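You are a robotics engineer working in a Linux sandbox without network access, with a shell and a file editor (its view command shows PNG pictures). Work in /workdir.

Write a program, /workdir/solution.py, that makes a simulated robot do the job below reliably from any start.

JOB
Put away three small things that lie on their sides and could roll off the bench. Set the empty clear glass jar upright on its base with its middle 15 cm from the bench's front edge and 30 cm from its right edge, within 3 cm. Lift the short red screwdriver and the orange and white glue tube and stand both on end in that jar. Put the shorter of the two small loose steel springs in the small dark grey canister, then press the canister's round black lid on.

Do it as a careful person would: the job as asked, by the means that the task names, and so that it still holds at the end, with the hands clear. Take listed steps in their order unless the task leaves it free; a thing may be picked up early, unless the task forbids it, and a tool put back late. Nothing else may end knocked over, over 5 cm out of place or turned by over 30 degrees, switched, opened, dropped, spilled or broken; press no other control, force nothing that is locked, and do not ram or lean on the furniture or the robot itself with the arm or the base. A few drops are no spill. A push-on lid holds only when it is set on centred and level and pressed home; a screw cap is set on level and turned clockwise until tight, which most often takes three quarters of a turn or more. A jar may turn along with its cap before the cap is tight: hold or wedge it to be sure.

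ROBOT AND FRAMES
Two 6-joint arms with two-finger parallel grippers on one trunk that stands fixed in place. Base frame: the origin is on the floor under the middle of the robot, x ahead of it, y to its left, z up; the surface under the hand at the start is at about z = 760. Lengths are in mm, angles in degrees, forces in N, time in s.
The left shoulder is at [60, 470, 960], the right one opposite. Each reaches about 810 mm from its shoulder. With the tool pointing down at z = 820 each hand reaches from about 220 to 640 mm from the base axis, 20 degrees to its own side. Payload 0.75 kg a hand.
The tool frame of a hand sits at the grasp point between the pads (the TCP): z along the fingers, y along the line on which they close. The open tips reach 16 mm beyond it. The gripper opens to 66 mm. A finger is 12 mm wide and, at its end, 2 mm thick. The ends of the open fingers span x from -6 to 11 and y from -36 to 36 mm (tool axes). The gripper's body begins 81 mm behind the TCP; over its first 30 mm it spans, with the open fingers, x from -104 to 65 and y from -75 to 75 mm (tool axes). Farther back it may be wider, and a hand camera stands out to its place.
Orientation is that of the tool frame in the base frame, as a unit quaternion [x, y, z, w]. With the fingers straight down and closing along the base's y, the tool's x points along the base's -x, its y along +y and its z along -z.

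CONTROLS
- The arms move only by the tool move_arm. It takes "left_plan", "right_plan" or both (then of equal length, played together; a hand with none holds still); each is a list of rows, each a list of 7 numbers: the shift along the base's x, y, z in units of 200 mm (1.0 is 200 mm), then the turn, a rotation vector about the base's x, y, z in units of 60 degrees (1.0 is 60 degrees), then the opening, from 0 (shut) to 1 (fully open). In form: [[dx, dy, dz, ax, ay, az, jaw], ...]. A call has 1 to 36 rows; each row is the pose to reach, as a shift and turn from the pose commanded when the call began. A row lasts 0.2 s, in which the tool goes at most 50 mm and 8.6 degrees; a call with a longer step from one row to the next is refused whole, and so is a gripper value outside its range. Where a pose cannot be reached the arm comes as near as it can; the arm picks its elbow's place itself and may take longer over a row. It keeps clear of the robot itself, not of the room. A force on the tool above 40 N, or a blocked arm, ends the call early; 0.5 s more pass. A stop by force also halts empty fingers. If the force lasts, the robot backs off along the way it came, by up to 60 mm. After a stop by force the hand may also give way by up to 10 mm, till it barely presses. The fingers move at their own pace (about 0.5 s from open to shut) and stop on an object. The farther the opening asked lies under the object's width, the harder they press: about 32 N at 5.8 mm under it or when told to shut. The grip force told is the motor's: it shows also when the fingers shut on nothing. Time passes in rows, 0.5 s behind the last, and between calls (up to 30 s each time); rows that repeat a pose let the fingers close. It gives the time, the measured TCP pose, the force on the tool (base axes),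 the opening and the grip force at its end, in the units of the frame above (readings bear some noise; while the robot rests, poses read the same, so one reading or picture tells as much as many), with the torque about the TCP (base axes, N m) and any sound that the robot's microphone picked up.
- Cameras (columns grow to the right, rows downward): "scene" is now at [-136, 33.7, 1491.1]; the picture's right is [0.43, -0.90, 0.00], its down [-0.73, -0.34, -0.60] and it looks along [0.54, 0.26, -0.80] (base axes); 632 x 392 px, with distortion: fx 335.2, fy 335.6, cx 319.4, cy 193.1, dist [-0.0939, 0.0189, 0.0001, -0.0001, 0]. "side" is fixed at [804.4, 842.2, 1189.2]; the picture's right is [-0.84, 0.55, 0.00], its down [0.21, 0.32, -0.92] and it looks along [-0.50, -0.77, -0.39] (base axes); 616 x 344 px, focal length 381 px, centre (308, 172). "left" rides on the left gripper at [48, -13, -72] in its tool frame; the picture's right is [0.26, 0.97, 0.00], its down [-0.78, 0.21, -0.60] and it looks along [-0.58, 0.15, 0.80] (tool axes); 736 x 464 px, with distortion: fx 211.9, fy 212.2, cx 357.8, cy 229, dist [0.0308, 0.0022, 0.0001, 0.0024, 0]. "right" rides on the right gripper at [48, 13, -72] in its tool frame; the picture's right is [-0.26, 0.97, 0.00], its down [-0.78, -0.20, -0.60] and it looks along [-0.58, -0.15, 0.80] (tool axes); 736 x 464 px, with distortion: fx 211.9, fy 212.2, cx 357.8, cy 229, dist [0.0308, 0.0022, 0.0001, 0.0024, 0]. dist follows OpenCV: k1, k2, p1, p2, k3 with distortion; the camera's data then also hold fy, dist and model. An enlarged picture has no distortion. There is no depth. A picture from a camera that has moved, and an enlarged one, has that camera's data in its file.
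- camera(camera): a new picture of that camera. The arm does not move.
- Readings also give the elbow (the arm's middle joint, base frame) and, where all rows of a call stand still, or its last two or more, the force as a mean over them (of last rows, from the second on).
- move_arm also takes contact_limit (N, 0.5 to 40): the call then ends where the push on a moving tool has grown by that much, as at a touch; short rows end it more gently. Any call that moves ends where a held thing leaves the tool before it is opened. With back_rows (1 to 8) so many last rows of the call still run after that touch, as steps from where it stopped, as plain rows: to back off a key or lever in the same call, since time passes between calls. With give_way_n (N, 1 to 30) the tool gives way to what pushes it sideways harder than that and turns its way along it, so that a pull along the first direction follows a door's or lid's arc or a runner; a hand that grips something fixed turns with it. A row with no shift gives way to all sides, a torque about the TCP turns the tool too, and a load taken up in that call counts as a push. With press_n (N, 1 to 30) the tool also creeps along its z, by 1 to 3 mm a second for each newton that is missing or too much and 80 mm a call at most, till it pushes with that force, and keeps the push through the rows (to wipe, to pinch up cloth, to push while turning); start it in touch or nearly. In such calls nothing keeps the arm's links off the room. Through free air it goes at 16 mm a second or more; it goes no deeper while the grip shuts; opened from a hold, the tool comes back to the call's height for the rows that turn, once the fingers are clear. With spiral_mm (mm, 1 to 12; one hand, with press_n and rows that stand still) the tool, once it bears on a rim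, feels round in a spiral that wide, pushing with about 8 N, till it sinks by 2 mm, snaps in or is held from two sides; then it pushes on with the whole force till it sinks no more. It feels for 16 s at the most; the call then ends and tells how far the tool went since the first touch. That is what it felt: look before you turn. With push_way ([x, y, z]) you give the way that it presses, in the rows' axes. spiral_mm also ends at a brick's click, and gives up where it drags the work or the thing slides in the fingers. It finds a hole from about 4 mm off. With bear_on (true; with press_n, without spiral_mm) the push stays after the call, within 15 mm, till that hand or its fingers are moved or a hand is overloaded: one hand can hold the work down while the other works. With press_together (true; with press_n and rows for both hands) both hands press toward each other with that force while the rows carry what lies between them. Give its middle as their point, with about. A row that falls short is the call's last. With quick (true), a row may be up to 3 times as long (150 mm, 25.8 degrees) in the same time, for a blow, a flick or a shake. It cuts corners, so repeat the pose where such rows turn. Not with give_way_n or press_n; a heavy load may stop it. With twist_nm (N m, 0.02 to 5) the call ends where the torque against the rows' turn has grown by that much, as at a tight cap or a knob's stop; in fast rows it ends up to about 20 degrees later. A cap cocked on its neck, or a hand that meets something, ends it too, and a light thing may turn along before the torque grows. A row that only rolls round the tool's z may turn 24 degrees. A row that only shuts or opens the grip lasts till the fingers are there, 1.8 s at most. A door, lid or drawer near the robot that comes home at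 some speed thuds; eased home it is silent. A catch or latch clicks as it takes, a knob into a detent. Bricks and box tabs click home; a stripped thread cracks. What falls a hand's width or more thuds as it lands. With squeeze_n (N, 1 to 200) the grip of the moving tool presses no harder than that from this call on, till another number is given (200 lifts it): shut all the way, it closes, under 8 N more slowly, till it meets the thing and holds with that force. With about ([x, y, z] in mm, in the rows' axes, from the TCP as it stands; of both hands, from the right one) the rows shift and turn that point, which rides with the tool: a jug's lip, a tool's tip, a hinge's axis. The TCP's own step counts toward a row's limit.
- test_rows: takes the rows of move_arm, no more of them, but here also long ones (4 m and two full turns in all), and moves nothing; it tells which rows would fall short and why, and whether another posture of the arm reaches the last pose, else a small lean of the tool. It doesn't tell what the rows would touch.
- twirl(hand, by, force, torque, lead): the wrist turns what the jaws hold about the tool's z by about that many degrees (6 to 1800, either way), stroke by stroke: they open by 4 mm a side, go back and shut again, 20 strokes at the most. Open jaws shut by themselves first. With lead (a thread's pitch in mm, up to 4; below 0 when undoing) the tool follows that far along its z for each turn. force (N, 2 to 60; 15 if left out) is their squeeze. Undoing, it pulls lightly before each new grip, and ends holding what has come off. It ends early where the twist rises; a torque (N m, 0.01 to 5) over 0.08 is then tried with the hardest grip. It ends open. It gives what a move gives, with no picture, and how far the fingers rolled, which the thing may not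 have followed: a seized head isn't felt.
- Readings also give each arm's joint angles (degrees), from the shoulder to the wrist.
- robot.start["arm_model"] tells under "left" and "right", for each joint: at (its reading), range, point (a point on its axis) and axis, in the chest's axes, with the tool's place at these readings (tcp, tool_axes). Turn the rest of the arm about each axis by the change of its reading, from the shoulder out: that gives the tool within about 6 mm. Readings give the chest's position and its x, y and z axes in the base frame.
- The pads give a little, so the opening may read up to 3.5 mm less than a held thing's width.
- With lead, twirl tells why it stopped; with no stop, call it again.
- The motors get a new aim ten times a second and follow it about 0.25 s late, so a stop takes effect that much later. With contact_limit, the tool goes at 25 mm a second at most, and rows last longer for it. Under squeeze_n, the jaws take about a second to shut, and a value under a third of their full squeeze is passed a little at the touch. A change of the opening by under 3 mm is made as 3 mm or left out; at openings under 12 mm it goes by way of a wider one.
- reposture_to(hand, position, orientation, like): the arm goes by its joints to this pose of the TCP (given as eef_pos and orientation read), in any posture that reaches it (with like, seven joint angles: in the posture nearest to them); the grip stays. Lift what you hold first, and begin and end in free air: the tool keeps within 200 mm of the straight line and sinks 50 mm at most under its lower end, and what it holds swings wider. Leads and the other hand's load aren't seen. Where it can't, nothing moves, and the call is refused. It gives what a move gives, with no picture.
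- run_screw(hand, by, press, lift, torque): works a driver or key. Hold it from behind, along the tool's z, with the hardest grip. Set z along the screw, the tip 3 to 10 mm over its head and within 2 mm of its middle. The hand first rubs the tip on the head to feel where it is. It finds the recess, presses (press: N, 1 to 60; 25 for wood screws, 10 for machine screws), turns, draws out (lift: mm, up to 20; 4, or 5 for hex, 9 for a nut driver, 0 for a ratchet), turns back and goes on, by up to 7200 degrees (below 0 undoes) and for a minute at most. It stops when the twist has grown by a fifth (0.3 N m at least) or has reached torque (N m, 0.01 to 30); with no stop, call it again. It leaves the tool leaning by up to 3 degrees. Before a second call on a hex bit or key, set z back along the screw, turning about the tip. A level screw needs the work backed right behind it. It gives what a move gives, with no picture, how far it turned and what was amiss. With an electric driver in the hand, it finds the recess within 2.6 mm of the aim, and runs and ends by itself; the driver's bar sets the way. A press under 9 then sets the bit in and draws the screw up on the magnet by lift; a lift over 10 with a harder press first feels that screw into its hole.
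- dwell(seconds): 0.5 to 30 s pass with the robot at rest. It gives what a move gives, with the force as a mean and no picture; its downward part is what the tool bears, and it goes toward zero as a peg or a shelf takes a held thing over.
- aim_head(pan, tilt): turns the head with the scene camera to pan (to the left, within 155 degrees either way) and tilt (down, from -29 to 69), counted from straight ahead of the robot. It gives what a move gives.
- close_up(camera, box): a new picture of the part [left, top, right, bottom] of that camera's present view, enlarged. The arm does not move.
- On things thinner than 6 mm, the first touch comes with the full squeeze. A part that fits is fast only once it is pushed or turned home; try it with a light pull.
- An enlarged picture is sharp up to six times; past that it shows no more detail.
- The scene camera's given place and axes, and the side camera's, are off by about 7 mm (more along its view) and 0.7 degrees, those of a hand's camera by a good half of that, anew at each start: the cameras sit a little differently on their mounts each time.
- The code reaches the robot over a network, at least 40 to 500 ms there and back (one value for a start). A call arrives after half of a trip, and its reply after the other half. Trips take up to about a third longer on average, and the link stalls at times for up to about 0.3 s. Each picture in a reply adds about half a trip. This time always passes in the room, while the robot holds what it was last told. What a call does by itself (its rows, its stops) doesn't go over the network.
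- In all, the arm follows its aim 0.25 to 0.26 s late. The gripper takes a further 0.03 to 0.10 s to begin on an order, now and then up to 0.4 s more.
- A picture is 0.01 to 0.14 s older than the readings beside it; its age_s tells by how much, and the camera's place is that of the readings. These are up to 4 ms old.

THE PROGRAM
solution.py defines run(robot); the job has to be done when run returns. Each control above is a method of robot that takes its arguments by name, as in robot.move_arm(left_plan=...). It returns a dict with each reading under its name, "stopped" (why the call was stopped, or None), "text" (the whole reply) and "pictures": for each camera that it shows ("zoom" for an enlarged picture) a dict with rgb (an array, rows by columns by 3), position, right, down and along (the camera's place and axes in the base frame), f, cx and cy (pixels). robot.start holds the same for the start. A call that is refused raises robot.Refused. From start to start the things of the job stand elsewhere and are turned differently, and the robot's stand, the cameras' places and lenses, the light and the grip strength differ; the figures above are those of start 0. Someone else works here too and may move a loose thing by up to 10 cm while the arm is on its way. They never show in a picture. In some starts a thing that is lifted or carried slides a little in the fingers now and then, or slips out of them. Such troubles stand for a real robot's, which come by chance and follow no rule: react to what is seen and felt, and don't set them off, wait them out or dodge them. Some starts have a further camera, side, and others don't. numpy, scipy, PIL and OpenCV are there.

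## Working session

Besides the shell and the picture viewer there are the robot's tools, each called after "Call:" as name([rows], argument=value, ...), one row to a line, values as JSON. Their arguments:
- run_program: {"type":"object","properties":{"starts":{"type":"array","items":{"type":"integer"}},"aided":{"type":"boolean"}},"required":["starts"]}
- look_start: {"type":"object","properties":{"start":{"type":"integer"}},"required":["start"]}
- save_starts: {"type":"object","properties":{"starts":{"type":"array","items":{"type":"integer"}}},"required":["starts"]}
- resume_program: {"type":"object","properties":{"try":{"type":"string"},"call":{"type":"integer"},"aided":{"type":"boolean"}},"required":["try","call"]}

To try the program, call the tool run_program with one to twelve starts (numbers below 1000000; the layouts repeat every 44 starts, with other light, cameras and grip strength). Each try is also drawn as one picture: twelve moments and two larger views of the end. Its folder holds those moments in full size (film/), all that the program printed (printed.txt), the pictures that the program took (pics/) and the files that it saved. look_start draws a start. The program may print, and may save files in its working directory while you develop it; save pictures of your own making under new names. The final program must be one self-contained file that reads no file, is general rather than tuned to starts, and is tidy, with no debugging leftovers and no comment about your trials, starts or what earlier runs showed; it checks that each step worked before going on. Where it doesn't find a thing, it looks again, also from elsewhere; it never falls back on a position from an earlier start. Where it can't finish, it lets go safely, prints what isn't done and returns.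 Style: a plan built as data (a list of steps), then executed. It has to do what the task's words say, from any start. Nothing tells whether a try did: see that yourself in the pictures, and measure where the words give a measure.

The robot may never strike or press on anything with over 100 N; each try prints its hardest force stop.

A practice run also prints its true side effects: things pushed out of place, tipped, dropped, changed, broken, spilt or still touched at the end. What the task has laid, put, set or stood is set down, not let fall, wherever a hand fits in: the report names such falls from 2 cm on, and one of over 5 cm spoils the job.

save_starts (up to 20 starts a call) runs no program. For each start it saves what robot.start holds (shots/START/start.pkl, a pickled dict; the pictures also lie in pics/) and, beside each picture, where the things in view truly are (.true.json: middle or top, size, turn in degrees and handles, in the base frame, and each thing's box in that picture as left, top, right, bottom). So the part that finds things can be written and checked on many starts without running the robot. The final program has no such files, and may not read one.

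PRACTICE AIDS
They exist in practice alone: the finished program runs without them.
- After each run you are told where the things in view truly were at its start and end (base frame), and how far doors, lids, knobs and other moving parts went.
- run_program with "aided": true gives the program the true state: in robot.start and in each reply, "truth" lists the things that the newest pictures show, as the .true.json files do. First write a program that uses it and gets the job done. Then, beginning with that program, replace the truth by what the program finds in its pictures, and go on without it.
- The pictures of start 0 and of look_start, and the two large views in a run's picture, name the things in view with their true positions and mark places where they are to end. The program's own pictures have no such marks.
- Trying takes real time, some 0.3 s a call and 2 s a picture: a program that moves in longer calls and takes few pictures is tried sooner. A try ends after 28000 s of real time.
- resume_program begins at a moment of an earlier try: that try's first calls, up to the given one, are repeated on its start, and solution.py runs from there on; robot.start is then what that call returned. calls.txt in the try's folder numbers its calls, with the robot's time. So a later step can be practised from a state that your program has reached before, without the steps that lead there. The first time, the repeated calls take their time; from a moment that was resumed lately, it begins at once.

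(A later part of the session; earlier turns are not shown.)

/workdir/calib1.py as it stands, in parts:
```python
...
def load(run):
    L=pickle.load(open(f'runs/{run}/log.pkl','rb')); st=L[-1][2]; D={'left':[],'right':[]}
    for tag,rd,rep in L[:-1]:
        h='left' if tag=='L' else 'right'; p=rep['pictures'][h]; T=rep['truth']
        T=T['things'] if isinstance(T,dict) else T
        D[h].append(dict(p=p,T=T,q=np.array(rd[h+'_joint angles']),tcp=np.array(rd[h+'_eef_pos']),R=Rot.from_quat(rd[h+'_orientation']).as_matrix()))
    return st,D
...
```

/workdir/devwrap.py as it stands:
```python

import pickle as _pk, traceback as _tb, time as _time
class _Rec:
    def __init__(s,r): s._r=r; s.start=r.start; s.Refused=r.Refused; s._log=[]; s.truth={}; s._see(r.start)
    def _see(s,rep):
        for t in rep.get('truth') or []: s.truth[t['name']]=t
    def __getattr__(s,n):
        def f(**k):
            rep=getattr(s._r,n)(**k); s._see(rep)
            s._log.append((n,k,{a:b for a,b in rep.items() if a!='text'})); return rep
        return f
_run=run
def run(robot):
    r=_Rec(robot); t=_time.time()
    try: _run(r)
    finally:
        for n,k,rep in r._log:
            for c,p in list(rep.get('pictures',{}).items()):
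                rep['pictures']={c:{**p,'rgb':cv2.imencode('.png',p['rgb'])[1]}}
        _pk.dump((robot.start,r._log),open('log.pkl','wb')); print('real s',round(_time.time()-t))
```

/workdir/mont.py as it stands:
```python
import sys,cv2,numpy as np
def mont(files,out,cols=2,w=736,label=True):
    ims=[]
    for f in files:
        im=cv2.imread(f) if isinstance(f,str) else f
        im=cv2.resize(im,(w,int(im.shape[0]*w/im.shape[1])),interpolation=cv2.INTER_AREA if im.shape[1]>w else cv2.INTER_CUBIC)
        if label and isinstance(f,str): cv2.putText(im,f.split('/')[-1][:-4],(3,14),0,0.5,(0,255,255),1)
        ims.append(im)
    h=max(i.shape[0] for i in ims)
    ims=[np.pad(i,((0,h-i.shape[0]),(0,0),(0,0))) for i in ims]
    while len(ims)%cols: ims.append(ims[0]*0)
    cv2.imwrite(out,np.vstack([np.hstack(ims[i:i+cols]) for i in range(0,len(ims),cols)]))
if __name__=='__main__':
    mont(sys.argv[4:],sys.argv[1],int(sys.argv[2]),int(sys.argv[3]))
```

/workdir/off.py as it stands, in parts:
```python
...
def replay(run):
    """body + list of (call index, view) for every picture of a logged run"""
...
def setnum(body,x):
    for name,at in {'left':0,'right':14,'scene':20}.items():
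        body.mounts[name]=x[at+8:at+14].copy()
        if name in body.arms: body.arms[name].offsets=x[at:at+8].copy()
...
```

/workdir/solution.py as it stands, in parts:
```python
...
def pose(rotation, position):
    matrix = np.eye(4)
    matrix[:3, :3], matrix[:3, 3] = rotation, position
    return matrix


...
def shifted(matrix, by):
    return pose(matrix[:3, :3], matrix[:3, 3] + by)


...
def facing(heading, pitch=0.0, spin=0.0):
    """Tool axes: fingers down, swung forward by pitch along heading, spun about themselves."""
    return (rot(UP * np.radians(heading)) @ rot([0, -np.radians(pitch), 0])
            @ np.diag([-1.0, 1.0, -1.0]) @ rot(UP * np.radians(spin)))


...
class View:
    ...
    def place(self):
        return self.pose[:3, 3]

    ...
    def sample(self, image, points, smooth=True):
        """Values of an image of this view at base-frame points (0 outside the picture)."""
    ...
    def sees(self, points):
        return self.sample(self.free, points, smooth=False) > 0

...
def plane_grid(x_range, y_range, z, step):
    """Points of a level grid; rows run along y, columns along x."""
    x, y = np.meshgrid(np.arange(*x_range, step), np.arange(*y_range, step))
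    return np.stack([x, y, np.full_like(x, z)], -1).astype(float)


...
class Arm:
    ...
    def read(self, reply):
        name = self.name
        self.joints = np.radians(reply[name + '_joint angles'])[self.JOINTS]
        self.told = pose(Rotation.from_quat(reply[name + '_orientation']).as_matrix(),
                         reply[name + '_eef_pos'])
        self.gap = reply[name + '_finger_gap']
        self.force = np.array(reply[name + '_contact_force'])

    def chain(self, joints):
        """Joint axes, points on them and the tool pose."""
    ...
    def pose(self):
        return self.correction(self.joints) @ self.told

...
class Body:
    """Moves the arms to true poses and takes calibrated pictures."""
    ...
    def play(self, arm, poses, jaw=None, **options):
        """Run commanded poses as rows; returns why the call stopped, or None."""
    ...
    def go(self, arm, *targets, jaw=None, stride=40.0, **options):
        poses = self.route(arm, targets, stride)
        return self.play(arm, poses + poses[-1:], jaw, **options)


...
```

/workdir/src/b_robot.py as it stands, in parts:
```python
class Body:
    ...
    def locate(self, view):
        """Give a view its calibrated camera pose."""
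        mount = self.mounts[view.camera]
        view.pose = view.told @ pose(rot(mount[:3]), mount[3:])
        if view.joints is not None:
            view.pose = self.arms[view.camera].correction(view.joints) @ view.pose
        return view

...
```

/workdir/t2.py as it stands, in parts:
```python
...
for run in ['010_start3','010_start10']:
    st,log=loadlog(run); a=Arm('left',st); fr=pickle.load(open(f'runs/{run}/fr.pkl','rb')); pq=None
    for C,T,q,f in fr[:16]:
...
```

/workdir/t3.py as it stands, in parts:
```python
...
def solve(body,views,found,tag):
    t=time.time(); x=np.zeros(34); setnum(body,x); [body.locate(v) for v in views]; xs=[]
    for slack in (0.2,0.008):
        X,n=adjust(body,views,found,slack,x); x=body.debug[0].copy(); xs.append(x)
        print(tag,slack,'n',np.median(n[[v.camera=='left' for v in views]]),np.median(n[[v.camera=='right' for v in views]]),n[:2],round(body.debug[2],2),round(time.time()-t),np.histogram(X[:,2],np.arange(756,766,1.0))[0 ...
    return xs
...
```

```bash
cd /workdir; ls runs/004_start0/pics runs/005_start0/pics runs/007_start3/pics runs/008_start3/pics runs/009_start3/pics | grep png | tr '\n' ' '; python3 mont.py v/m.png 2 736 runs/010_start3/pics/017_left.png runs/010_start3/pics/020_left.png runs/010_start3/pics/023_left.png runs/010_start3/pics/025_left.png
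```

```text
000_left.png 000_right.png 000_scene.png 000_side.png 002_left.png 003_zoom.png 005_zoom.png 008_zoom.png 009_zoom.png 011_zoom.png 013_zoom.png 000_left.png 000_right.png 000_scene.png 000_side.png 001_side.png 002_zoom.png 004_left.png 005_zoom.png 007_left.png 008_zoom.png 013_right.png 014_zoom.png 018_right.png 019_zoom.png 024_left.png 025_zoom.png 000_left.png 000_right.png 000_scene.png 000_side.png 005_zoom.png 000_left.png 000_right.png 000_scene.png 000_side.png 005_zoom.png 006_zoom.png 010_zoom.png 011_zoom.png 016_left.png 017_zoom.png 020_left.png 021_zoom.png 025_left.png 026_zoom.png 030_left.png 031_zoom.png 000_left.png 000_right.png 000_scene.png 000_side.png 005_scene.png 006_zoom.png 007_zoom.png 009_left.png 012_left.png 015_left.png 018_left.png 020_left.png 023_left.png 025_left.png 028_left.png 030_left.png 034_right.png 037_right.png 040_right.png 042_right.png 045_right.png 048_right.png 050_right.png 053_right.png 
```

View /workdir/v/m.png

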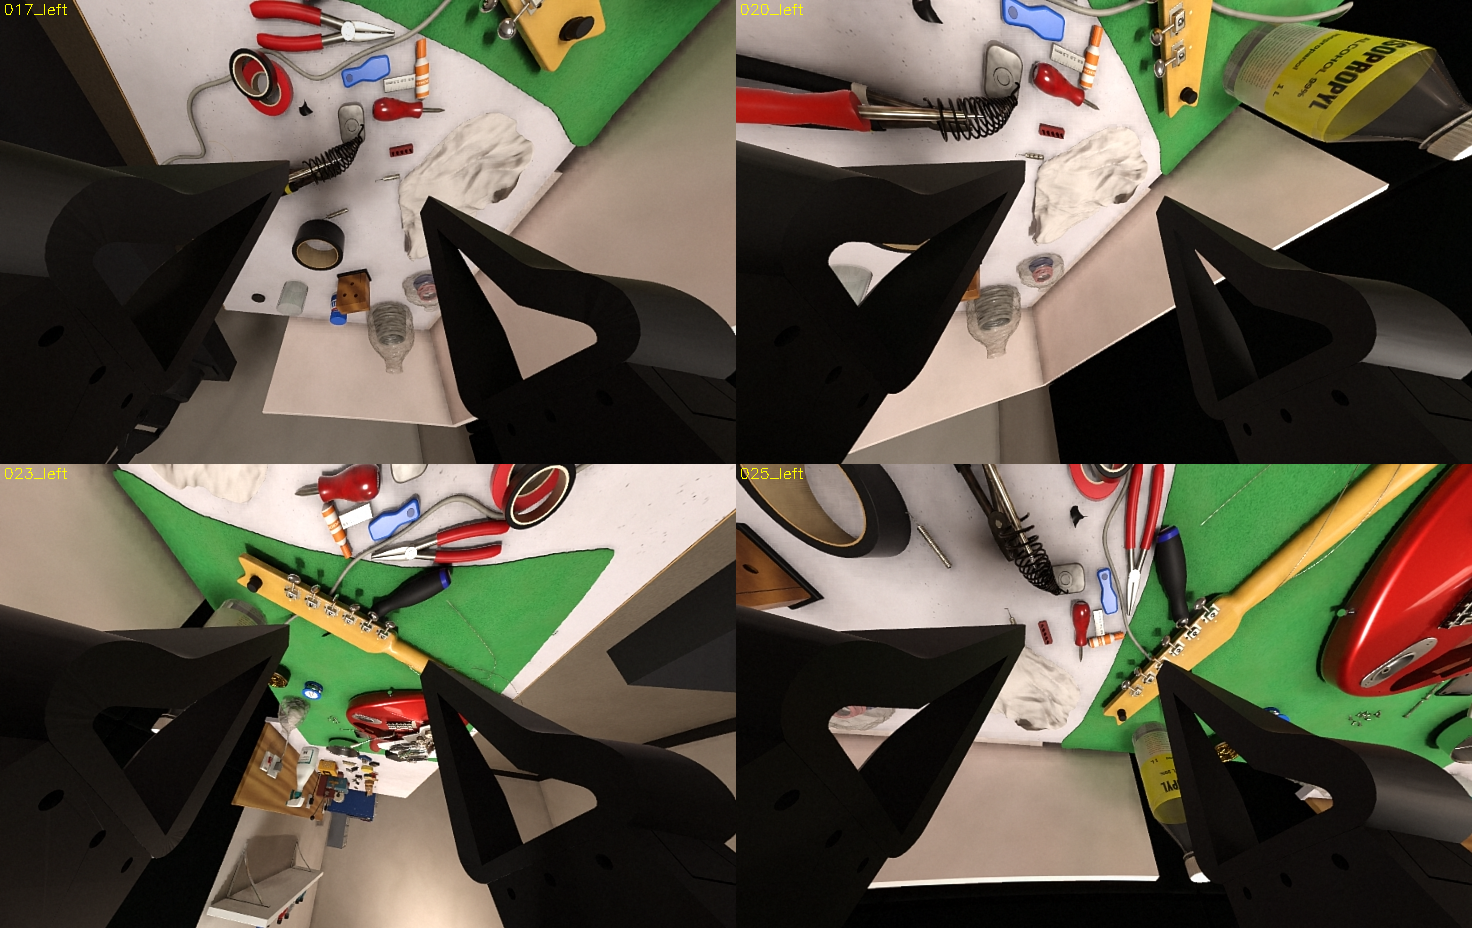

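```bash
cd /workdir; export OMP_NUM_THREADS=1; cat > t6.py <<'E'
exec(open('off.py').read())
body,views=replay('010_start3'); setnum(body,np.load('ref3.npy'))
for v in views: body.locate(v)
ims=[]
for v in views:
    if v.camera=='left' and v.sees(np.array([[582,420,770.]]))[0] and np.linalg.norm(v.place-[582,420,770])<380:
        g=plane_grid((510,660),(270,490),768,0.4)
        im=v.sample(v.rgb,g)[::-1,:,::-1].copy(); cv2.putText(im,str(v.index)+str(v.place.round()),(3,14),0,0.5,(255,0,0),1); ims.append(im)
mont(ims,'v/m.png',4,375)
log=pickle.load(open('runs/010_start3/fr.pkl','rb')); L=body.arms['left']
prev=None
np.set_printoptions(precision=2)
for c,t,q,f in log[:40]:
    qt=L.solve(t,q); qc=L.solve(c,q)
    if prev is not None: print(np.degrees(qt-prev),np.degrees(qc-qt))
    prev=qt
E
python3 t6.py
```

```text
[-0.01  0.24 -0.15  0.26 -0.08 -1.09] [ 0.14  0.65 -1.4  -0.39  0.48 -0.04]
[-0.01  0.26 -0.18  0.32  0.02  0.07] [ 0.14  0.61 -1.47 -0.4   0.48  0.42]
[-0.91 -0.    3.8   0.37 -2.29 -0.62] [ 0.11 -1.16 -0.82 -0.47  0.59  0.04]
[ 0.97 -0.1   0.39  0.25 -1.44  0.36] [ 0.33 -0.64 -1.05 -0.44  0.89  0.67]
[-0.02  0.08  0.09  0.32 -0.06  0.03] [ 0.09 -0.93 -0.96 -0.58  0.65  0.78]
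[-0.26  2.   -8.66 -0.11  5.8   0.  ] [-0.01  0.97 -2.22 -0.67  1.34  0.45]
[-0.63  0.11 -0.9  -0.34  1.73 -0.89] [-0.02  0.82 -2.3  -0.66  1.36  0.09]
[-0.26  0.37 -0.39  0.08  0.5  -0.78] [ 0.05  0.62 -1.46 -0.6   0.71 -0.02]
[ 0.15  0.06  0.03 -0.78  0.13  0.28] [ 0.3   1.09 -2.24 -0.67  1.36  0.44]
[-0.05  0.08  0.77  0.52 -0.84  0.09] [-0.04 -0.21 -1.07 -0.36  0.53  0.18]
[-0.33 -0.08 -0.21  0.32 -0.11  0.23] [ 0.09 -0.25 -1.72 -0.49  0.78  0.26]
[-0.04  0.02  0.5  -0.36 -0.73 -0.35] [ 0.11 -1.11 -0.75 -0.47  0.34 -0.11]
[-1.2   0.07 -0.7   1.01  1.86 -1.64] [-0.01 -1.47 -2.02 -0.43  1.08 -0.03]
[-0.18 -0.18 -2.46 -0.01  1.53 -0.55] [-0.    0.27 -1.91 -0.75  0.87  0.09]
[-0.01  0.09 -0.61 -0.37  0.55 -0.1 ] [ 0.39  0.56 -2.08 -0.83  1.09  0.02]
[-0.    3.18 -5.06  0.72  0.97 -0.64] [ 0.2   1.01 -2.21 -0.54  0.87  0.07]
[ 0.05  0.41 -1.13 -0.56  0.56  0.75] [ 0.33  0.93 -2.07 -0.58  0.95  0.38]
[-0.84  0.11 -2.24 -0.04  2.68 -1.35] [ 0.12  0.61 -1.69 -0.82  0.78 -0.05]
[ 0.48  0.97 -0.25 -0.34 -1.58 -0.21] [ 0.4   1.24 -1.67 -0.82  0.87  0.31]
[0.13 0.12 0.28 0.   0.2  0.64] [ 0.3   0.68 -1.33 -0.36  0.86  0.48]
[  0.59   9.87 -20.59   0.09  11.16   1.5 ] [ 0.37  2.76 -5.77 -0.36  3.06  0.25]
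[-0.08 -0.02  1.09 -0.01 -1.07  0.03] [ 0.06  1.48 -3.64 -0.68  1.86  0.34]
[-0.02  0.08  4.6   0.11 -3.22 -0.57] [ 0.18 -0.95 -2.06 -0.62  1.05  0.07]
[-0.01 -0.09  0.77 -0.22 -0.59 -0.29] [ 0.28 -0.56 -3.2  -0.72  1.82  0.14]
[-0.01 -1.69  3.78 -0.5  -2.13  0.69] [ 0.23 -1.79 -1.4  -0.91  0.76  0.24]
[-0.03 -0.12  0.2  -0.11 -0.03 -0.03] [ 0.08 -1.18 -2.52 -0.67  1.62  0.01]
[ 0.16 -5.25 13.31 -0.03 -8.17 -0.14] [ 0.38 -1.72 -1.28 -0.64  0.84 -0.1 ]
[-0.06  0.04 -0.86  0.67  0.66 -0.4 ] [ 0.05 -0.93 -1.69 -0.52  0.94  0.04]
[ 0.33 -0.05 -2.3  -0.09  1.26  0.25] [ 0.38  0.77 -1.73 -0.86  0.81  0.35]
[ -0.01   7.35 -12.69  -0.59   5.46  -0.18] [ 0.14  1.05 -2.44 -0.79  1.14  0.03]
[ 0.02 -0.19  1.16 -0.06 -0.82 -0.62] [ 0.11  0.3  -1.96 -0.48  1.11 -0.11]
[-0.75 -2.65  8.16  0.67 -3.54 -1.13] [ 0.13 -2.24 -0.48 -0.61  0.09  0.06]
[-0.86  0.01 -1.24  1.51  0.53 -1.08] [-0.02  0.14 -2.65 -0.49  1.41  0.03]
[ 0.28  0.02 -0.55  0.15  1.19  0.32] [ 0.32  0.36 -2.93 -0.72  1.74  0.32]
[ 0.02  0.07 -0.37  0.89  0.31  0.43] [ 0.02  0.18 -2.19 -0.51  0.96  0.42]
[-0.05 -0.14  3.5   0.59 -3.84  0.25] [-0.01 -1.75 -1.4  -0.37  0.79  0.47]
[-0.11 -1.55  3.88 -0.37 -1.42 -0.21] [-0.01 -1.77 -1.41 -0.58  0.76  0.31]
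[-0.46 -0.02 -1.24  0.42  0.87 -0.44] [ 0.12 -0.67 -1.95 -0.55  1.04 -0.09]
[-0.13 -0.01  0.44 -0.39 -0.53  0.51] [ 0.03 -1.03 -1.33 -0.55  0.55  0.51]
```

View /workdir/v/m.png

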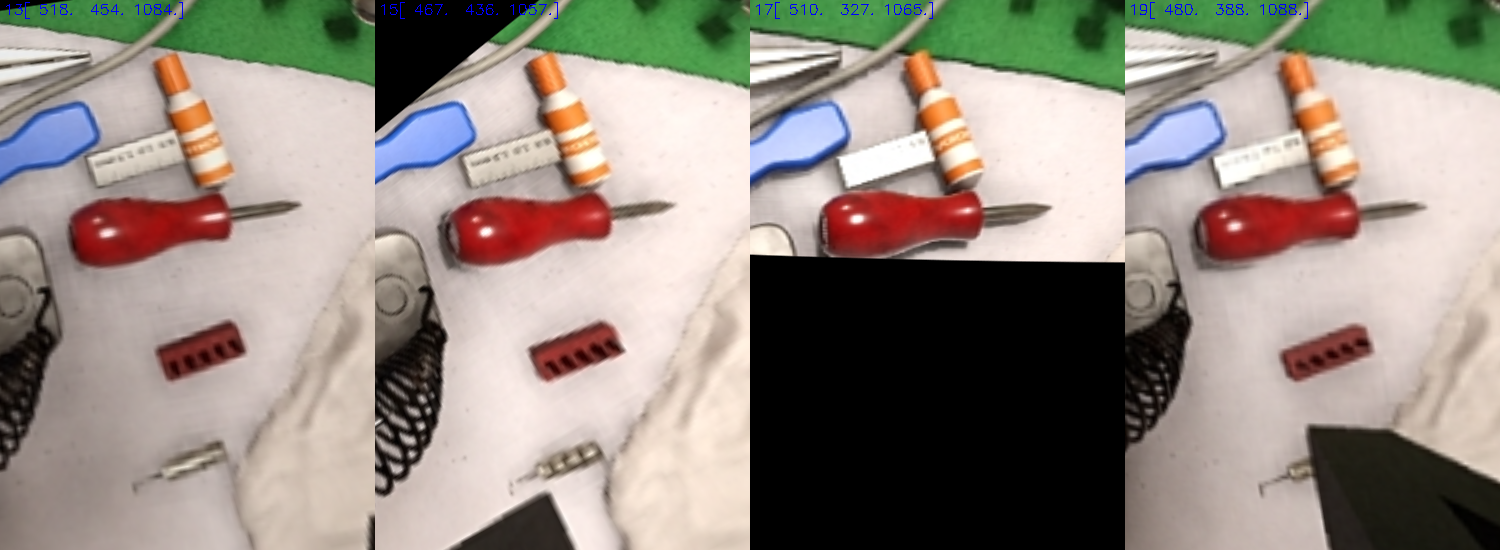

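```bash
cd /workdir; cat > exp2.py <<'E'

PARK={'left':pose(facing(0),[330,500,1060]),'right':pose(facing(20),[300,-380,1060])}
def run(robot):
    np.set_printoptions(precision=2,suppress=True,linewidth=200)
    body=Body(robot); L,R=body.arms['left'],body.arms['right']; log=[]
    for a in (R,L): body.go(a,PARK[a.name],jaw=1)
    for a in (L,R):
        st=body.play(a,[shifted(a.commanded,[0,0,d]) for d in (10,20,30,20,10,0,-10,-20)],contact_limit=0.5); print(st)
    W={'left':[pose(facing(0),[582,403,900]),pose(facing(-50),[360,100,900]),pose(facing(-70,50),[330,20,950])],'right':[pose(facing(50),[320,-110,880]),pose(facing(60,30),[360,100,900]),pose(facing(70,50),[330,0,950])]}
    rng=np.random.default_rng(0)
    for a in (L,R):
        for T in W[a.name]:
            body.go(a,shifted(T,[0,0,100]),T); q0=a.solve(a.commanded,a.joints); C0=a.commanded
            def rec(tag):
                qt=a.solve(a.told,a.joints); qc=a.solve(a.commanded,a.joints); log.append((a.name,tag,qt,qc,a.force)); return qt,qc
            rec('go')
            for k,d in enumerate([2,2,2,-2,-2,-2,-1.5,-1,-.5,0,.5,1,1.25,1.5,1.75,2,2.25,2.5,1,0,-1,-1.25,-1.5,-1.75,-2]):
                C=a.chain(q0+np.radians(d)*np.array([.5,1,-1,.5,.5,.5]))[2]
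                mid=pose(C[:3,:3],(C[:3,3]+a.commanded[:3,3])/2)
                body.play(a,[mid,C] if k in(0,3) else [C]); rec(d)
            body.go(a,shifted(T,[0,0,100]))
        body.go(a,PARK[a.name])
    _pk.dump(log,open('fr.pkl','wb'))
E
cat src/*.py exp2.py devwrap.py > solution.py
```

```text
(no output)
```

Call:
run_program(starts=[3,10], aided=true)

```text
start 3: the program ran to its end; ended at 206 s after 168 calls; force stops 0; side effects: none; picture: runs/011_start3/film.png
truly, at the start (base frame, mm): glass jar middle [424.0, -38.0, 792.0], turned 104.0 degrees; workbench end top [300.0, 0.0, 760.0], turned -90.0 degrees; short screwdriver middle [582.0, 403.0, 770.0], turned -99.0 degrees; glue tube middle [585.0, 439.0, 767.0], turned 23.0 degrees; short spring middle [586.0, 304.0, 764.0], turned -69.0 degrees; canister middle [277.0, 23.0, 784.0], turned 60.0 degrees; soldering iron middle [409.0, 295.0, 837.0], turned 28.0 degrees; canister lid middle [320.0, -110.0, 763.0], turned -90.0 degrees; lid middle [542.0, -59.0, 824.0], turned -155.0 degrees; handle rest middle [289.0, 230.0, 808.0], turned -152.0 degrees; flux jar middle [542.0, -59.0, 794.0], turned -155.0 degrees; drilling block middle [566.0, 31.0, 802.0], turned -152.0 degrees; cloth tape middle [479.0, 146.0, 784.0], turned -90.0 degrees; slip-joint pliers middle [405.0, 272.0, 768.0], turned -155.0 degrees; slip-joint pliers handle middle [395.0, 246.0, 768.0], turned to 0.0 degrees (shut 0.0, open 28.0); insulating tape middle [393.0, 408.0, 786.0], turned -90.0 degrees
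truly, at the end (base frame, mm): glass jar middle [424.0, -38.0, 792.0], turned 104.0 degrees; workbench end top [300.0, 0.0, 760.0], turned -90.0 degrees; short screwdriver middle [582.0, 403.0, 770.0], turned -99.0 degrees; glue tube middle [585.0, 439.0, 767.0], turned 23.0 degrees; short spring middle [586.0, 304.0, 764.0], turned -69.0 degrees; canister middle [277.0, 23.0, 784.0], turned 60.0 degrees; insulating tape middle [393.0, 408.0, 786.0], turned -90.0 degrees; guitar string middle [351.0, 609.0, 767.0]; soldering iron middle [409.0, 295.0, 837.0], turned 28.0 degrees; insulating tape middle [402.0, 395.0, 768.0], turned -90.0 degrees; long-nose pliers middle [468.0, 464.0, 766.0], turned -173.0 degrees; long-nose pliers handle middle [449.0, 448.0, 766.0], turned to -0.0 degrees (shut 0.0, open 28.0); sixth tuner key middle [509.0, 550.0, 795.0], turned to -0.0 degrees (shut 0.0, open 360.0); large screwdriver middle [541.0, 548.0, 773.0], turned -65.0 degrees; guitar string middle [352.0, 677.0, 777.0]; fifth tuner key middle [536.0, 537.0, 795.0], turned to -0.0 degrees (shut 0.0, open 360.0)
truly, parts that move: slip-joint pliers handle turns from 0 (shut) to 28 (open) degrees: 0 at the start, 0 to 0 on the way, 0 at the end; long-nose pliers handle turns from 0 (shut) to 28 (open) degrees: -0 at the start, -0 to -0 on the way, -0 at the end; sixth tuner key turns from 0 (shut) to 360 (open) degrees: -0 at the start, -0 to -0 on the way, -0 at the end; fifth tuner key turns from 0 (shut) to 360 (open) degrees: -0 at the start, -0 to -0 on the way, -0 at the end; second tuner key turns from 0 (shut) to 360 (open) degrees: -0 at the start, -0 to -0 on the way, -0 at the end; first tuner key turns from 0 (shut) to 360 (open) degrees: -0 at the start,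 -0 to -0 on the way, -0 at the end; third tuner key turns from 0 (shut) to 360 (open) degrees: -0 at the start, -0 to -0 on the way, -0 at the end; fourth tuner key turns from 0 (shut) to 360 (open) degrees: -0 at the start, -0 to -0 on the way, -0 at the end
stopped in row 1 (left hand): the force on the tool changed by as much as was asked; the commanded pose now lies on the row's line, as far along as the tool got
stopped in row 1 (right hand): the force on the tool changed by as much as was asked; the commanded pose now lies on the row's line, as far along as the tool got
real s 146

start 10: the program ran to its end; ended at 193 s after 168 calls; force stops 0; side effects: none; picture: runs/011_start10/film.png
truly, at the start (base frame, mm): glass jar middle [463.0, -57.0, 792.0], turned -93.0 degrees; workbench end top [300.0, 0.0, 760.0], turned -90.0 degrees; short screwdriver middle [582.0, 403.0, 770.0], turned -99.0 degrees; glue tube middle [585.0, 439.0, 767.0], turned 23.0 degrees; short spring middle [586.0, 305.0, 764.0], turned -69.0 degrees; canister middle [358.0, 35.0, 784.0], turned 70.0 degrees; soldering iron middle [409.0, 295.0, 837.0], turned 28.0 degrees; handle rest middle [289.0, 230.0, 808.0], turned -152.0 degrees; slip-joint pliers middle [405.0, 272.0, 768.0], turned -155.0 degrees; slip-joint pliers handle middle [395.0, 246.0, 768.0], turned to 0.0 degrees (shut 0.0, open 28.0); canister lid middle [320.0, -110.0, 763.0], turned -90.0 degrees; insulating tape middle [393.0, 408.0, 786.0], turned -90.0 degrees; insulating tape middle [402.0, 395.0, 768.0], turned -90.0 degrees; cloth tape middle [479.0, 146.0, 784.0], turned -90.0 degrees; tape scrap middle [447.0, 382.0, 766.0], turned -90.0 degrees; long spring middle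 [506.0, 217.0, 764.0], turned -55.0 degrees
truly, at the end (base frame, mm): glass jar middle [463.0, -57.0, 792.0], turned -93.0 degrees; workbench end top [300.0, 0.0, 760.0], turned -90.0 degrees; short screwdriver middle [582.0, 403.0, 770.0], turned -99.0 degrees; glue tube middle [585.0, 439.0, 767.0], turned 23.0 degrees; short spring middle [586.0, 305.0, 764.0], turned -69.0 degrees; canister middle [358.0, 35.0, 784.0], turned 70.0 degrees; insulating tape middle [393.0, 408.0, 786.0], turned -90.0 degrees; soldering iron middle [409.0, 295.0, 837.0], turned 28.0 degrees; guitar string middle [351.0, 609.0, 767.0]; insulating tape middle [402.0, 395.0, 768.0], turned -90.0 degrees; long-nose pliers middle [467.0, 464.0, 766.0], turned -173.0 degrees; long-nose pliers handle middle [449.0, 448.0, 766.0], turned to -0.0 degrees (shut 0.0, open 28.0); large screwdriver middle [541.0, 548.0, 773.0], turned -65.0 degrees; sixth tuner key middle [509.0, 551.0, 795.0], turned to -0.0 degrees (shut 0.0, open 360.0); guitar string middle [352.0, 677.0, 777.0]; tape scrap middle [447.0, 382.0, 766.0], turned -90.0 degrees
truly, parts that move: slip-joint pliers handle turns from 0 (shut) to 28 (open) degrees: 0 at the start, 0 to 0 on the way, 0 at the end; long-nose pliers handle turns from 0 (shut) to 28 (open) degrees: -0 at the start, -0 to -0 on the way, -0 at the end; sixth tuner key turns from 0 (shut) to 360 (open) degrees: -0 at the start, -0 to -0 on the way, -0 at the end; fifth tuner key turns from 0 (shut) to 360 (open) degrees: -0 at the start, -0 to -0 on the way, -0 at the end; second tuner key turns from 0 (shut) to 360 (open) degrees: -0 at the start, -0 to -0 on the way, -0 at the end; first tuner key turns from 0 (shut) to 360 (open) degrees: -0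 at the start, -0 to -0 on the way, -0 at the end; third tuner key turns from 0 (shut) to 360 (open) degrees: -0 at the start, -0 to -0 on the way, -0 at the end; fourth tuner key turns from 0 (shut) to 360 (open) degrees: -0 at the start, -0 to -0 on the way, -0 at the end
stopped in row 1 (left hand): the force on the tool changed by as much as was asked; the commanded pose now lies on the row's line, as far along as the tool got
stopped in row 1 (right hand): the force on the tool changed by as much as was asked; the commanded pose now lies on the row's line, as far along as the tool got
real s 135
```

```bash
cd /workdir; export OMP_NUM_THREADS=1; cat > t7.py <<'E'
import pickle,numpy as np,sys
import matplotlib; matplotlib.use('Agg'); import matplotlib.pyplot as P
fig,ax=P.subplots(4,6,figsize=(18,11))
for r,(run,h) in enumerate([(a,b) for a in ('011_start3','011_start10') for b in ('left','right')]):
    log=[l for l in pickle.load(open(f'runs/{run}/fr.pkl','rb')) if l[0]==h]
    for k in range(3):
        L=log[k*26:(k+1)*26]; qt=np.degrees([l[2] for l in L]); qc=np.degrees([l[3] for l in L])
        for j in range(6): ax[r,j].plot(qc[:,j]-qc[0,j],qt[:,j]-qc[0,j],'.-'); ax[r,j].grid(True); ax[r,j].set_title(f'{run} {h} j{j}')
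P.tight_layout(); P.savefig('v/m.png',dpi=80)
E
python3 t7.py; head -30 runs/011_start3/calls.txt
```

```text
1 3.0 s move_arm
2 5.2 s move_arm
3 6.4 s move_arm
4 7.6 s move_arm
5 10.7 s move_arm
6 11.9 s move_arm
7 13.0 s move_arm
8 14.0 s move_arm
9 15.2 s move_arm
10 16.3 s move_arm
11 17.3 s move_arm
12 18.4 s move_arm
13 19.4 s move_arm
14 20.4 s move_arm
15 21.5 s move_arm
16 22.5 s move_arm
17 23.7 s move_arm
18 24.7 s move_arm
19 25.8 s move_arm
20 26.8 s move_arm
21 27.8 s move_arm
22 28.9 s move_arm
23 29.9 s move_arm
24 31.0 s move_arm
25 32.1 s move_arm
26 33.1 s move_arm
27 34.2 s move_arm
28 35.2 s move_arm
29 36.3 s move_arm
30 37.4 s move_armTraceback (most recent call last):
  File "/workdir/t7.py", line 2, in <module>
    import matplotlib; matplotlib.use('Agg'); import matplotlib.pyplot as P
    ^^^^^^^^^^^^^^^^^
ModuleNotFoundError: No module named 'matplotlib'
```

View /workdir/v/m.png

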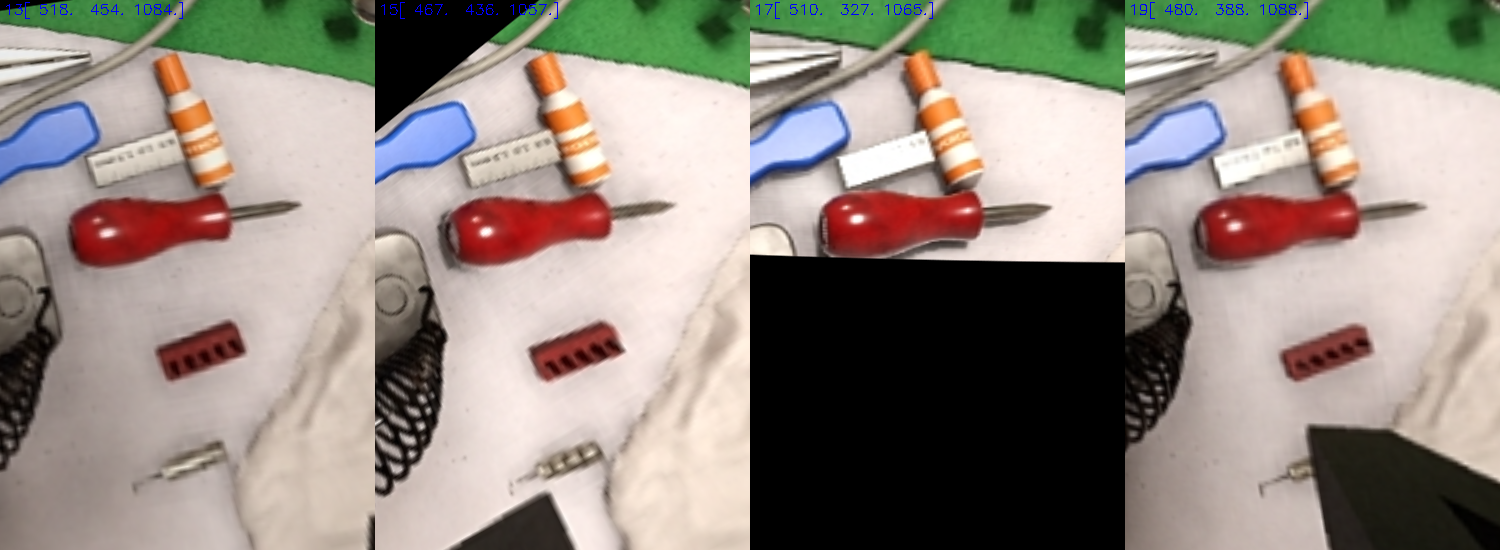

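```bash
cd /workdir; export OMP_NUM_THREADS=1; cat > plot.py <<'E'
import cv2,numpy as np
COL=[(255,0,0),(0,140,0),(0,0,255),(200,0,200),(0,160,200),(0,0,0)]
def plot(curves,title='',w=260,h=220,step=None):
    im=np.full((h,w,3),255,np.uint8); P=np.vstack([np.c_[x,y] for x,y in curves]); lo,hi=P.min(0),P.max(0); pad=(hi-lo)*.06+1e-6; lo=lo-pad; hi=hi+pad
    f=lambda p:((np.array(p)-lo)/(hi-lo)*[w,-h]+[0,h]).round().astype(np.int32)
    for k in (0,1):
        s=step or 10**np.floor(np.log10((hi-lo)[k]/2.5))
        for g in np.arange(np.ceil(lo[k]/s)*s,hi[k],s):
            a,b=lo.copy(),hi.copy(); a[k]=b[k]=g; cv2.line(im,tuple(f(a).tolist()),tuple(f(b).tolist()),(215,215,215),1); cv2.putText(im,'%g'%round(g,4),tuple((f(a)+[1,-2]).tolist()),0,.3,(90,90,90),1)
    for c,(x,y) in zip(COL*9,curves):
        p=f(np.c_[x,y]); cv2.polylines(im,[p],False,c,1,cv2.LINE_AA)
        if len(p)<200:
            for q in p: cv2.circle(im,tuple(q.tolist()),2,c,-1)
    cv2.putText(im,title,(25,12),0,.4,(0,0,0),1); cv2.rectangle(im,(0,0),(w-1,h-1),(0,0,0),1); return im
E
cat > t7.py <<'E'
import pickle,numpy as np,sys
from plot import *; from mont import mont
ims=[]
for r,(run,h) in enumerate([(a,b) for a in ('011_start3','011_start10') for b in ('left','right')]):
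    log=[l for l in pickle.load(open(f'runs/{run}/fr.pkl','rb')) if l[0]==h]
    for j in range(6):
        C=[]
        for k in range(3):
            L=log[k*26:(k+1)*26]; qt=np.degrees([l[2] for l in L]); qc=np.degrees([l[3] for l in L]); C.append((qc[:,j]-qc[0,j],qt[:,j]-qc[0,j]))
        ims.append(plot(C,f'{run} {h} j{j}',step=1))
mont(ims,'v/m.png',6,260)
E
python3 t7.py
```

```text
(no output)
```

View /workdir/v/m.png

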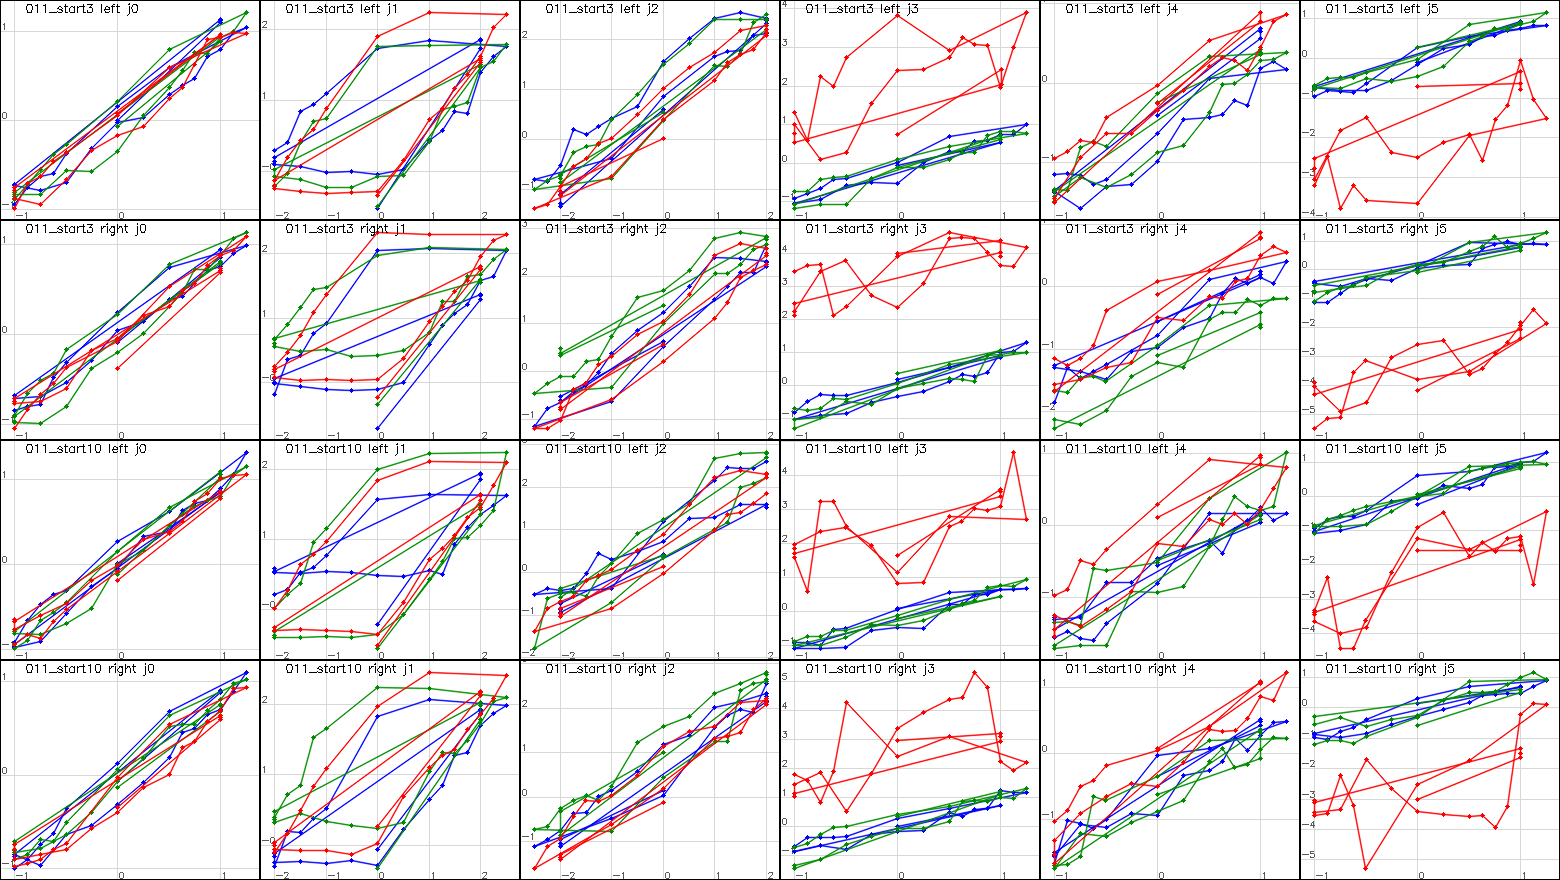

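```bash
cd /workdir; export OMP_NUM_THREADS=1; cat > t7.py <<'E'
import pickle,numpy as np,sys
np.set_printoptions(precision=2,suppress=True,linewidth=220)
for r,(run,h) in enumerate([(a,b) for a in ('011_start3','011_start10') for b in ('left','right')]):
    log=[l for l in pickle.load(open(f'runs/{run}/fr.pkl','rb')) if l[0]==h]
    for k in range(2):
        L=log[k*26:(k+1)*26]; qt=np.degrees([l[2] for l in L]); qc=np.degrees([l[3] for l in L])
        for j in (0,1,2,5) if r<2 else (1,): print(h,k,j,(qc-qt)[:,j])
E
python3 t7.py; python3 - <<'E'
import pickle
st,log=pickle.load(open('/workdir/runs/011_start3/log.pkl','rb'))
print(st.keys())
for i in (5,6,7,8,9): print(log[i][1],{k:v for k,v in log[i][2].items() if k.startswith('left') or k in('stopped','t')})
E
```

```text
left 0 0 [ 0.01 -0.1  -0.12 -0.14 -0.28 -0.27 -0.26  0.04  0.2   0.07  0.03  0.22  0.21  0.23  0.28  0.15  0.2   0.13  0.21 -0.09 -0.16 -0.13 -0.02 -0.12 -0.12 -0.06]
left 0 1 [ 0.53  0.27  0.17  0.14 -2.19 -2.14 -2.1  -1.56 -0.98 -0.5   0.05  0.48  0.58  0.68  0.66  0.94  0.61  0.63  0.74 -0.84 -1.72 -2.1  -2.19 -2.34 -2.15 -2.29]
left 0 2 [-0.6  -0.9  -0.72 -0.64 -0.32 -0.39 -0.42 -1.05 -1.42 -1.53 -1.56 -1.17 -1.43 -1.5  -1.61 -1.95 -1.48 -1.42 -1.71 -0.63 -0.87 -0.66 -0.52 -0.28 -0.34 -0.12]
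left 0 5 [ 0.11  0.12  0.1   0.08 -0.29 -0.29 -0.28  0.05  0.29  0.3   0.14 -0.    0.16  0.07  0.17  0.16  0.24  0.28  0.41 -0.06 -0.26  0.12  0.22  0.08 -0.07 -0.04]
left 1 0 [ 0.07  0.11  0.06  0.05 -0.19 -0.14 -0.17  0.08  0.06  0.32  0.35  0.19  0.13  0.07 -0.01  0.12  0.07  0.13  0.04 -0.3  -0.22 -0.22 -0.24 -0.19 -0.15 -0.11]
left 1 1 [ 0.5   0.54  0.53  0.49 -2.02 -1.93 -1.92 -1.39 -0.77 -0.27  0.08  0.57  0.58  0.38  0.59  0.78  0.54  0.71  0.72 -0.77 -1.76 -1.74 -1.96 -1.91 -1.72 -1.78]
left 1 2 [-0.54 -1.31 -1.22 -1.14 -0.2  -0.41 -0.4  -0.9  -1.4  -1.43 -1.51 -1.4  -1.41 -1.16 -1.36 -1.49 -1.28 -1.44 -1.5  -0.23 -0.38 -0.49 -0.21 -0.22 -0.59 -0.51]
left 1 5 [-0.27  0.11  0.09  0.08 -0.25 -0.21 -0.28  0.01 -0.    0.34  0.47  0.46  0.07  0.06 -0.02  0.15  0.14  0.2   0.09 -0.35  0.02 -0.14 -0.15 -0.28 -0.36 -0.31]
right 0 0 [ 0.09  0.13  0.1   0.05 -0.32 -0.29 -0.28 -0.06  0.04  0.04 -0.05  0.11  0.1   0.2   0.18  0.16  0.24  0.22  0.25 -0.25 -0.25 -0.18 -0.15  0.03 -0.07 -0.16]
right 0 1 [ 0.71  0.7   0.65  0.63 -2.06 -2.01 -1.99 -1.44 -0.9  -0.38  0.1   0.5   0.41  0.37  0.43  0.54  0.42  0.61  0.45 -1.08 -2.05 -1.92 -2.01 -1.92 -2.11 -1.82]
right 0 2 [-0.64 -1.48 -1.39 -1.35 -0.2  -0.29 -0.31 -0.87 -1.39 -1.29 -1.24 -1.37 -1.38 -1.22 -1.21 -1.34 -1.34 -1.47 -1.36 -0.37 -0.53 -0.51 -0.53 -0.58 -0.33 -0.66]
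right 0 5 [-0.13  0.24  0.21  0.13 -0.58 -0.55 -0.54 -0.17 -0.19  0.12 -0.04  0.09  0.33 -0.11 -0.15 -0.12  0.12  0.22  0.37 -0.45 -0.15 -0.16 -0.13  0.07  0.27  0.14]
right 1 0 [ 0.05  0.21  0.19  0.18 -0.09 -0.03 -0.02  0.24  0.3   0.13  0.2   0.24  0.19  0.16  0.02  0.15  0.12  0.06  0.11 -0.28 -0.23 -0.33 -0.2  -0.24 -0.21 -0.09]
right 1 1 [ 0.34  0.4   0.45  0.41 -2.69 -2.61 -2.56 -1.99 -1.51 -0.91 -0.43 -0.    0.22 -0.01  0.23  0.1   0.32  0.34  0.44 -1.09 -1.98 -2.47 -2.69 -2.67 -2.66 -2.67]
right 1 2 [-1.38 -2.35 -2.47 -2.38 -0.81 -0.76 -0.83 -1.42 -1.79 -1.61 -1.71 -2.07 -1.75 -1.51 -1.72 -1.64 -1.91 -2.   -2.04 -0.67 -1.   -1.06 -0.8  -0.75 -0.8  -0.66]
right 1 5 [ 0.08  0.33  0.21  0.2  -0.45 -0.24 -0.23 -0.1   0.05 -0.19 -0.19 -0.02 -0.14 -0.18 -0.41  0.1   0.08  0.04 -0.05 -0.47  0.02 -0.25 -0.09 -0.13 -0.07  0.09]
left 0 1 [ 0.22  0.14  0.08  0.06 -2.54 -2.58 -2.53 -2.01 -1.54 -1.02 -0.48  0.03  0.45  0.76  0.57  0.58  0.64  0.77  0.88 -0.63 -1.56 -1.77 -1.84 -2.02 -2.04 -2.21]
left 1 1 [ 0.57  0.64  0.57  0.5  -1.68 -1.62 -1.59 -1.09 -0.6  -0.09  0.36  0.58  0.58  0.56  0.49  0.72  0.81  0.84  0.25 -1.22 -2.   -2.15 -2.2  -1.86 -1.96 -2.01]
right 0 1 [ 0.06  0.13  0.08  0.06 -1.89 -1.83 -1.76 -1.26 -0.74 -0.28  0.29  0.28  0.36  0.4   0.22  0.43  0.29  0.38  0.51 -1.07 -1.82 -1.52 -1.63 -1.67 -1.94 -1.7 ]
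right 1 1 [ 0.34  0.21  0.01 -0.03 -2.48 -2.37 -2.33 -1.95 -1.33 -0.78 -0.24  0.19 -0.05 -0.07  0.19  0.26  0.27  0.2   0.4  -1.22 -2.24 -2.65 -2.78 -2.34 -2.47 -2.4 ]
dict_keys(['stopped', 'text', 't', 'left_eef_pos', 'left_orientation', 'left_contact_force', 'left_torque', 'left_finger_gap', 'left_finger_force', 'left_joint angles', 'left_elbow', 'right_eef_pos', 'right_orientation', 'right_contact_force', 'right_torque', 'right_finger_gap', 'right_finger_force', 'right_joint angles', 'right_elbow', 'chest position', 'chest axes', 'head pan, tilt', 'truth', 'pictures', 'arm_model'])
{'left_plan': [[0.003846291930763641, -0.0324273889539802, -0.02041102705961805, -0.013762968657361124, 0.018861259346252976, 0.0031449099727046347, 1.0], [0.007692583861527851, -0.06485477790796068, -0.0408220541192361, -0.013762968657361124, 0.018861259346252976, 0.0031449099727046347, 1.0]]} {'stopped': None, 't': 11.9, 'left_eef_pos': [581.4, 391.0, 889.7], 'left_orientation': [0.001, 1.0, -0.003, -0.011], 'left_contact_force': [-22.7, 3.7, -2.7], 'left_torque': [0.04, -0.38, -0.05], 'left_finger_gap': 66.0, 'left_finger_force': 0.1, 'left_joint angles': [8.4, 39.8, 0.0, 62.3, 0.6, 79.1, 8.1], 'left_elbow': [294.9, 435.1, 1152.1], "left joints allow a turn about the tool's z of": [180.0, -160.0]}
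{'left_plan': [[0.0, 0.0, 0.0, 1.6904955909643343e-15, -7.050969407634211e-19, -3.0322788762300556e-19, 1.0]]} {'stopped': None, 't': 13.0, 'left_eef_pos': [581.8, 390.8, 889.7], 'left_orientation': [0.001, 1.0, -0.003, -0.011], 'left_contact_force': [-21.4, 4.4, -1.9], 'left_mean force': [-22.5, 4.05, -1.82], 'left_torque': [0.01, -0.37, -0.06], 'left_finger_gap': 66.0, 'left_finger_force': 0.1, 'left_joint angles': [8.4, 39.9, 0.0, 62.2, 0.6, 79.1, 8.1], 'left_elbow': [296.1, 435.0, 1152.0], "left joints allow a turn about the tool's z of": [180.0, -160.0]}
{'left_plan': [[0.0, 0.0, 0.0, 1.6904955909643343e-15, -7.050969407634211e-19, -3.0322788762300556e-19, 1.0]]} {'stopped': None, 't': 14.0, 'left_eef_pos': [581.9, 390.6, 889.8], 'left_orientation': [0.001, 1.0, -0.003, -0.011], 'left_contact_force': [-19.8, 3.6, -1.3], 'left_mean force': [-20.96, 3.95, -1.36], 'left_torque': [0.05, -0.31, -0.03], 'left_finger_gap': 66.0, 'left_finger_force': 0.0, 'left_joint angles': [8.4, 39.9, 0.0, 62.1, 0.6, 79.1, 8.1], 'left_elbow': [296.1, 435.0, 1152.0], "left joints allow a turn about the tool's z of": [180.0, -160.0]}
{'left_plan': [[-0.009128231867655927, 0.06467198118277309, 0.04050548924638122, 0.028121013808642462, -0.03722668345115468, -0.006592669865670811, 1.0], [-0.018256463735311854, 0.12934396236554646, 0.08101097849276244, 0.028121013808642462, -0.03722668345115468, -0.006592669865670811, 1.0]]} {'stopped': None, 't': 15.2, 'left_eef_pos': [577.0, 413.8, 886.5], 'left_orientation': [0.002, 1.0, 0.01, -0.009], 'left_contact_force': [24.4, -3.8, -0.8], 'left_torque': [-0.05, 0.22, 0.05], 'left_finger_gap': 66.0, 'left_finger_force': 0.0, 'left_joint angles': [6.6, 38.3, 0.0, 65.6, -1.0, 77.3, 6.5], 'left_elbow': [290.9, 442.9, 1158.0], "left joints allow a turn about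 the tool's z of": [180.0, -160.0]}
{'left_plan': [[0.0, 0.0, 0.0, -2.4832879309612972e-17, 3.064019821984752e-16, 2.62841848500725e-16, 1.0]]} {'stopped': None, 't': 16.3, 'left_eef_pos': [576.8, 413.9, 886.6], 'left_orientation': [0.002, 1.0, 0.01, -0.009], 'left_contact_force': [24.5, -3.4, -1.7], 'left_mean force': [24.97, -3.67, -1.63], 'left_torque': [-0.05, 0.23, 0.07], 'left_finger_gap': 66.0, 'left_finger_force': 0.1, 'left_joint angles': [6.6, 38.3, 0.0, 65.6, -1.0, 77.2, 6.5], 'left_elbow': [291.0, 443.2, 1158.9], "left joints allow a turn about the tool's z of": [180.0, -160.0]}
```

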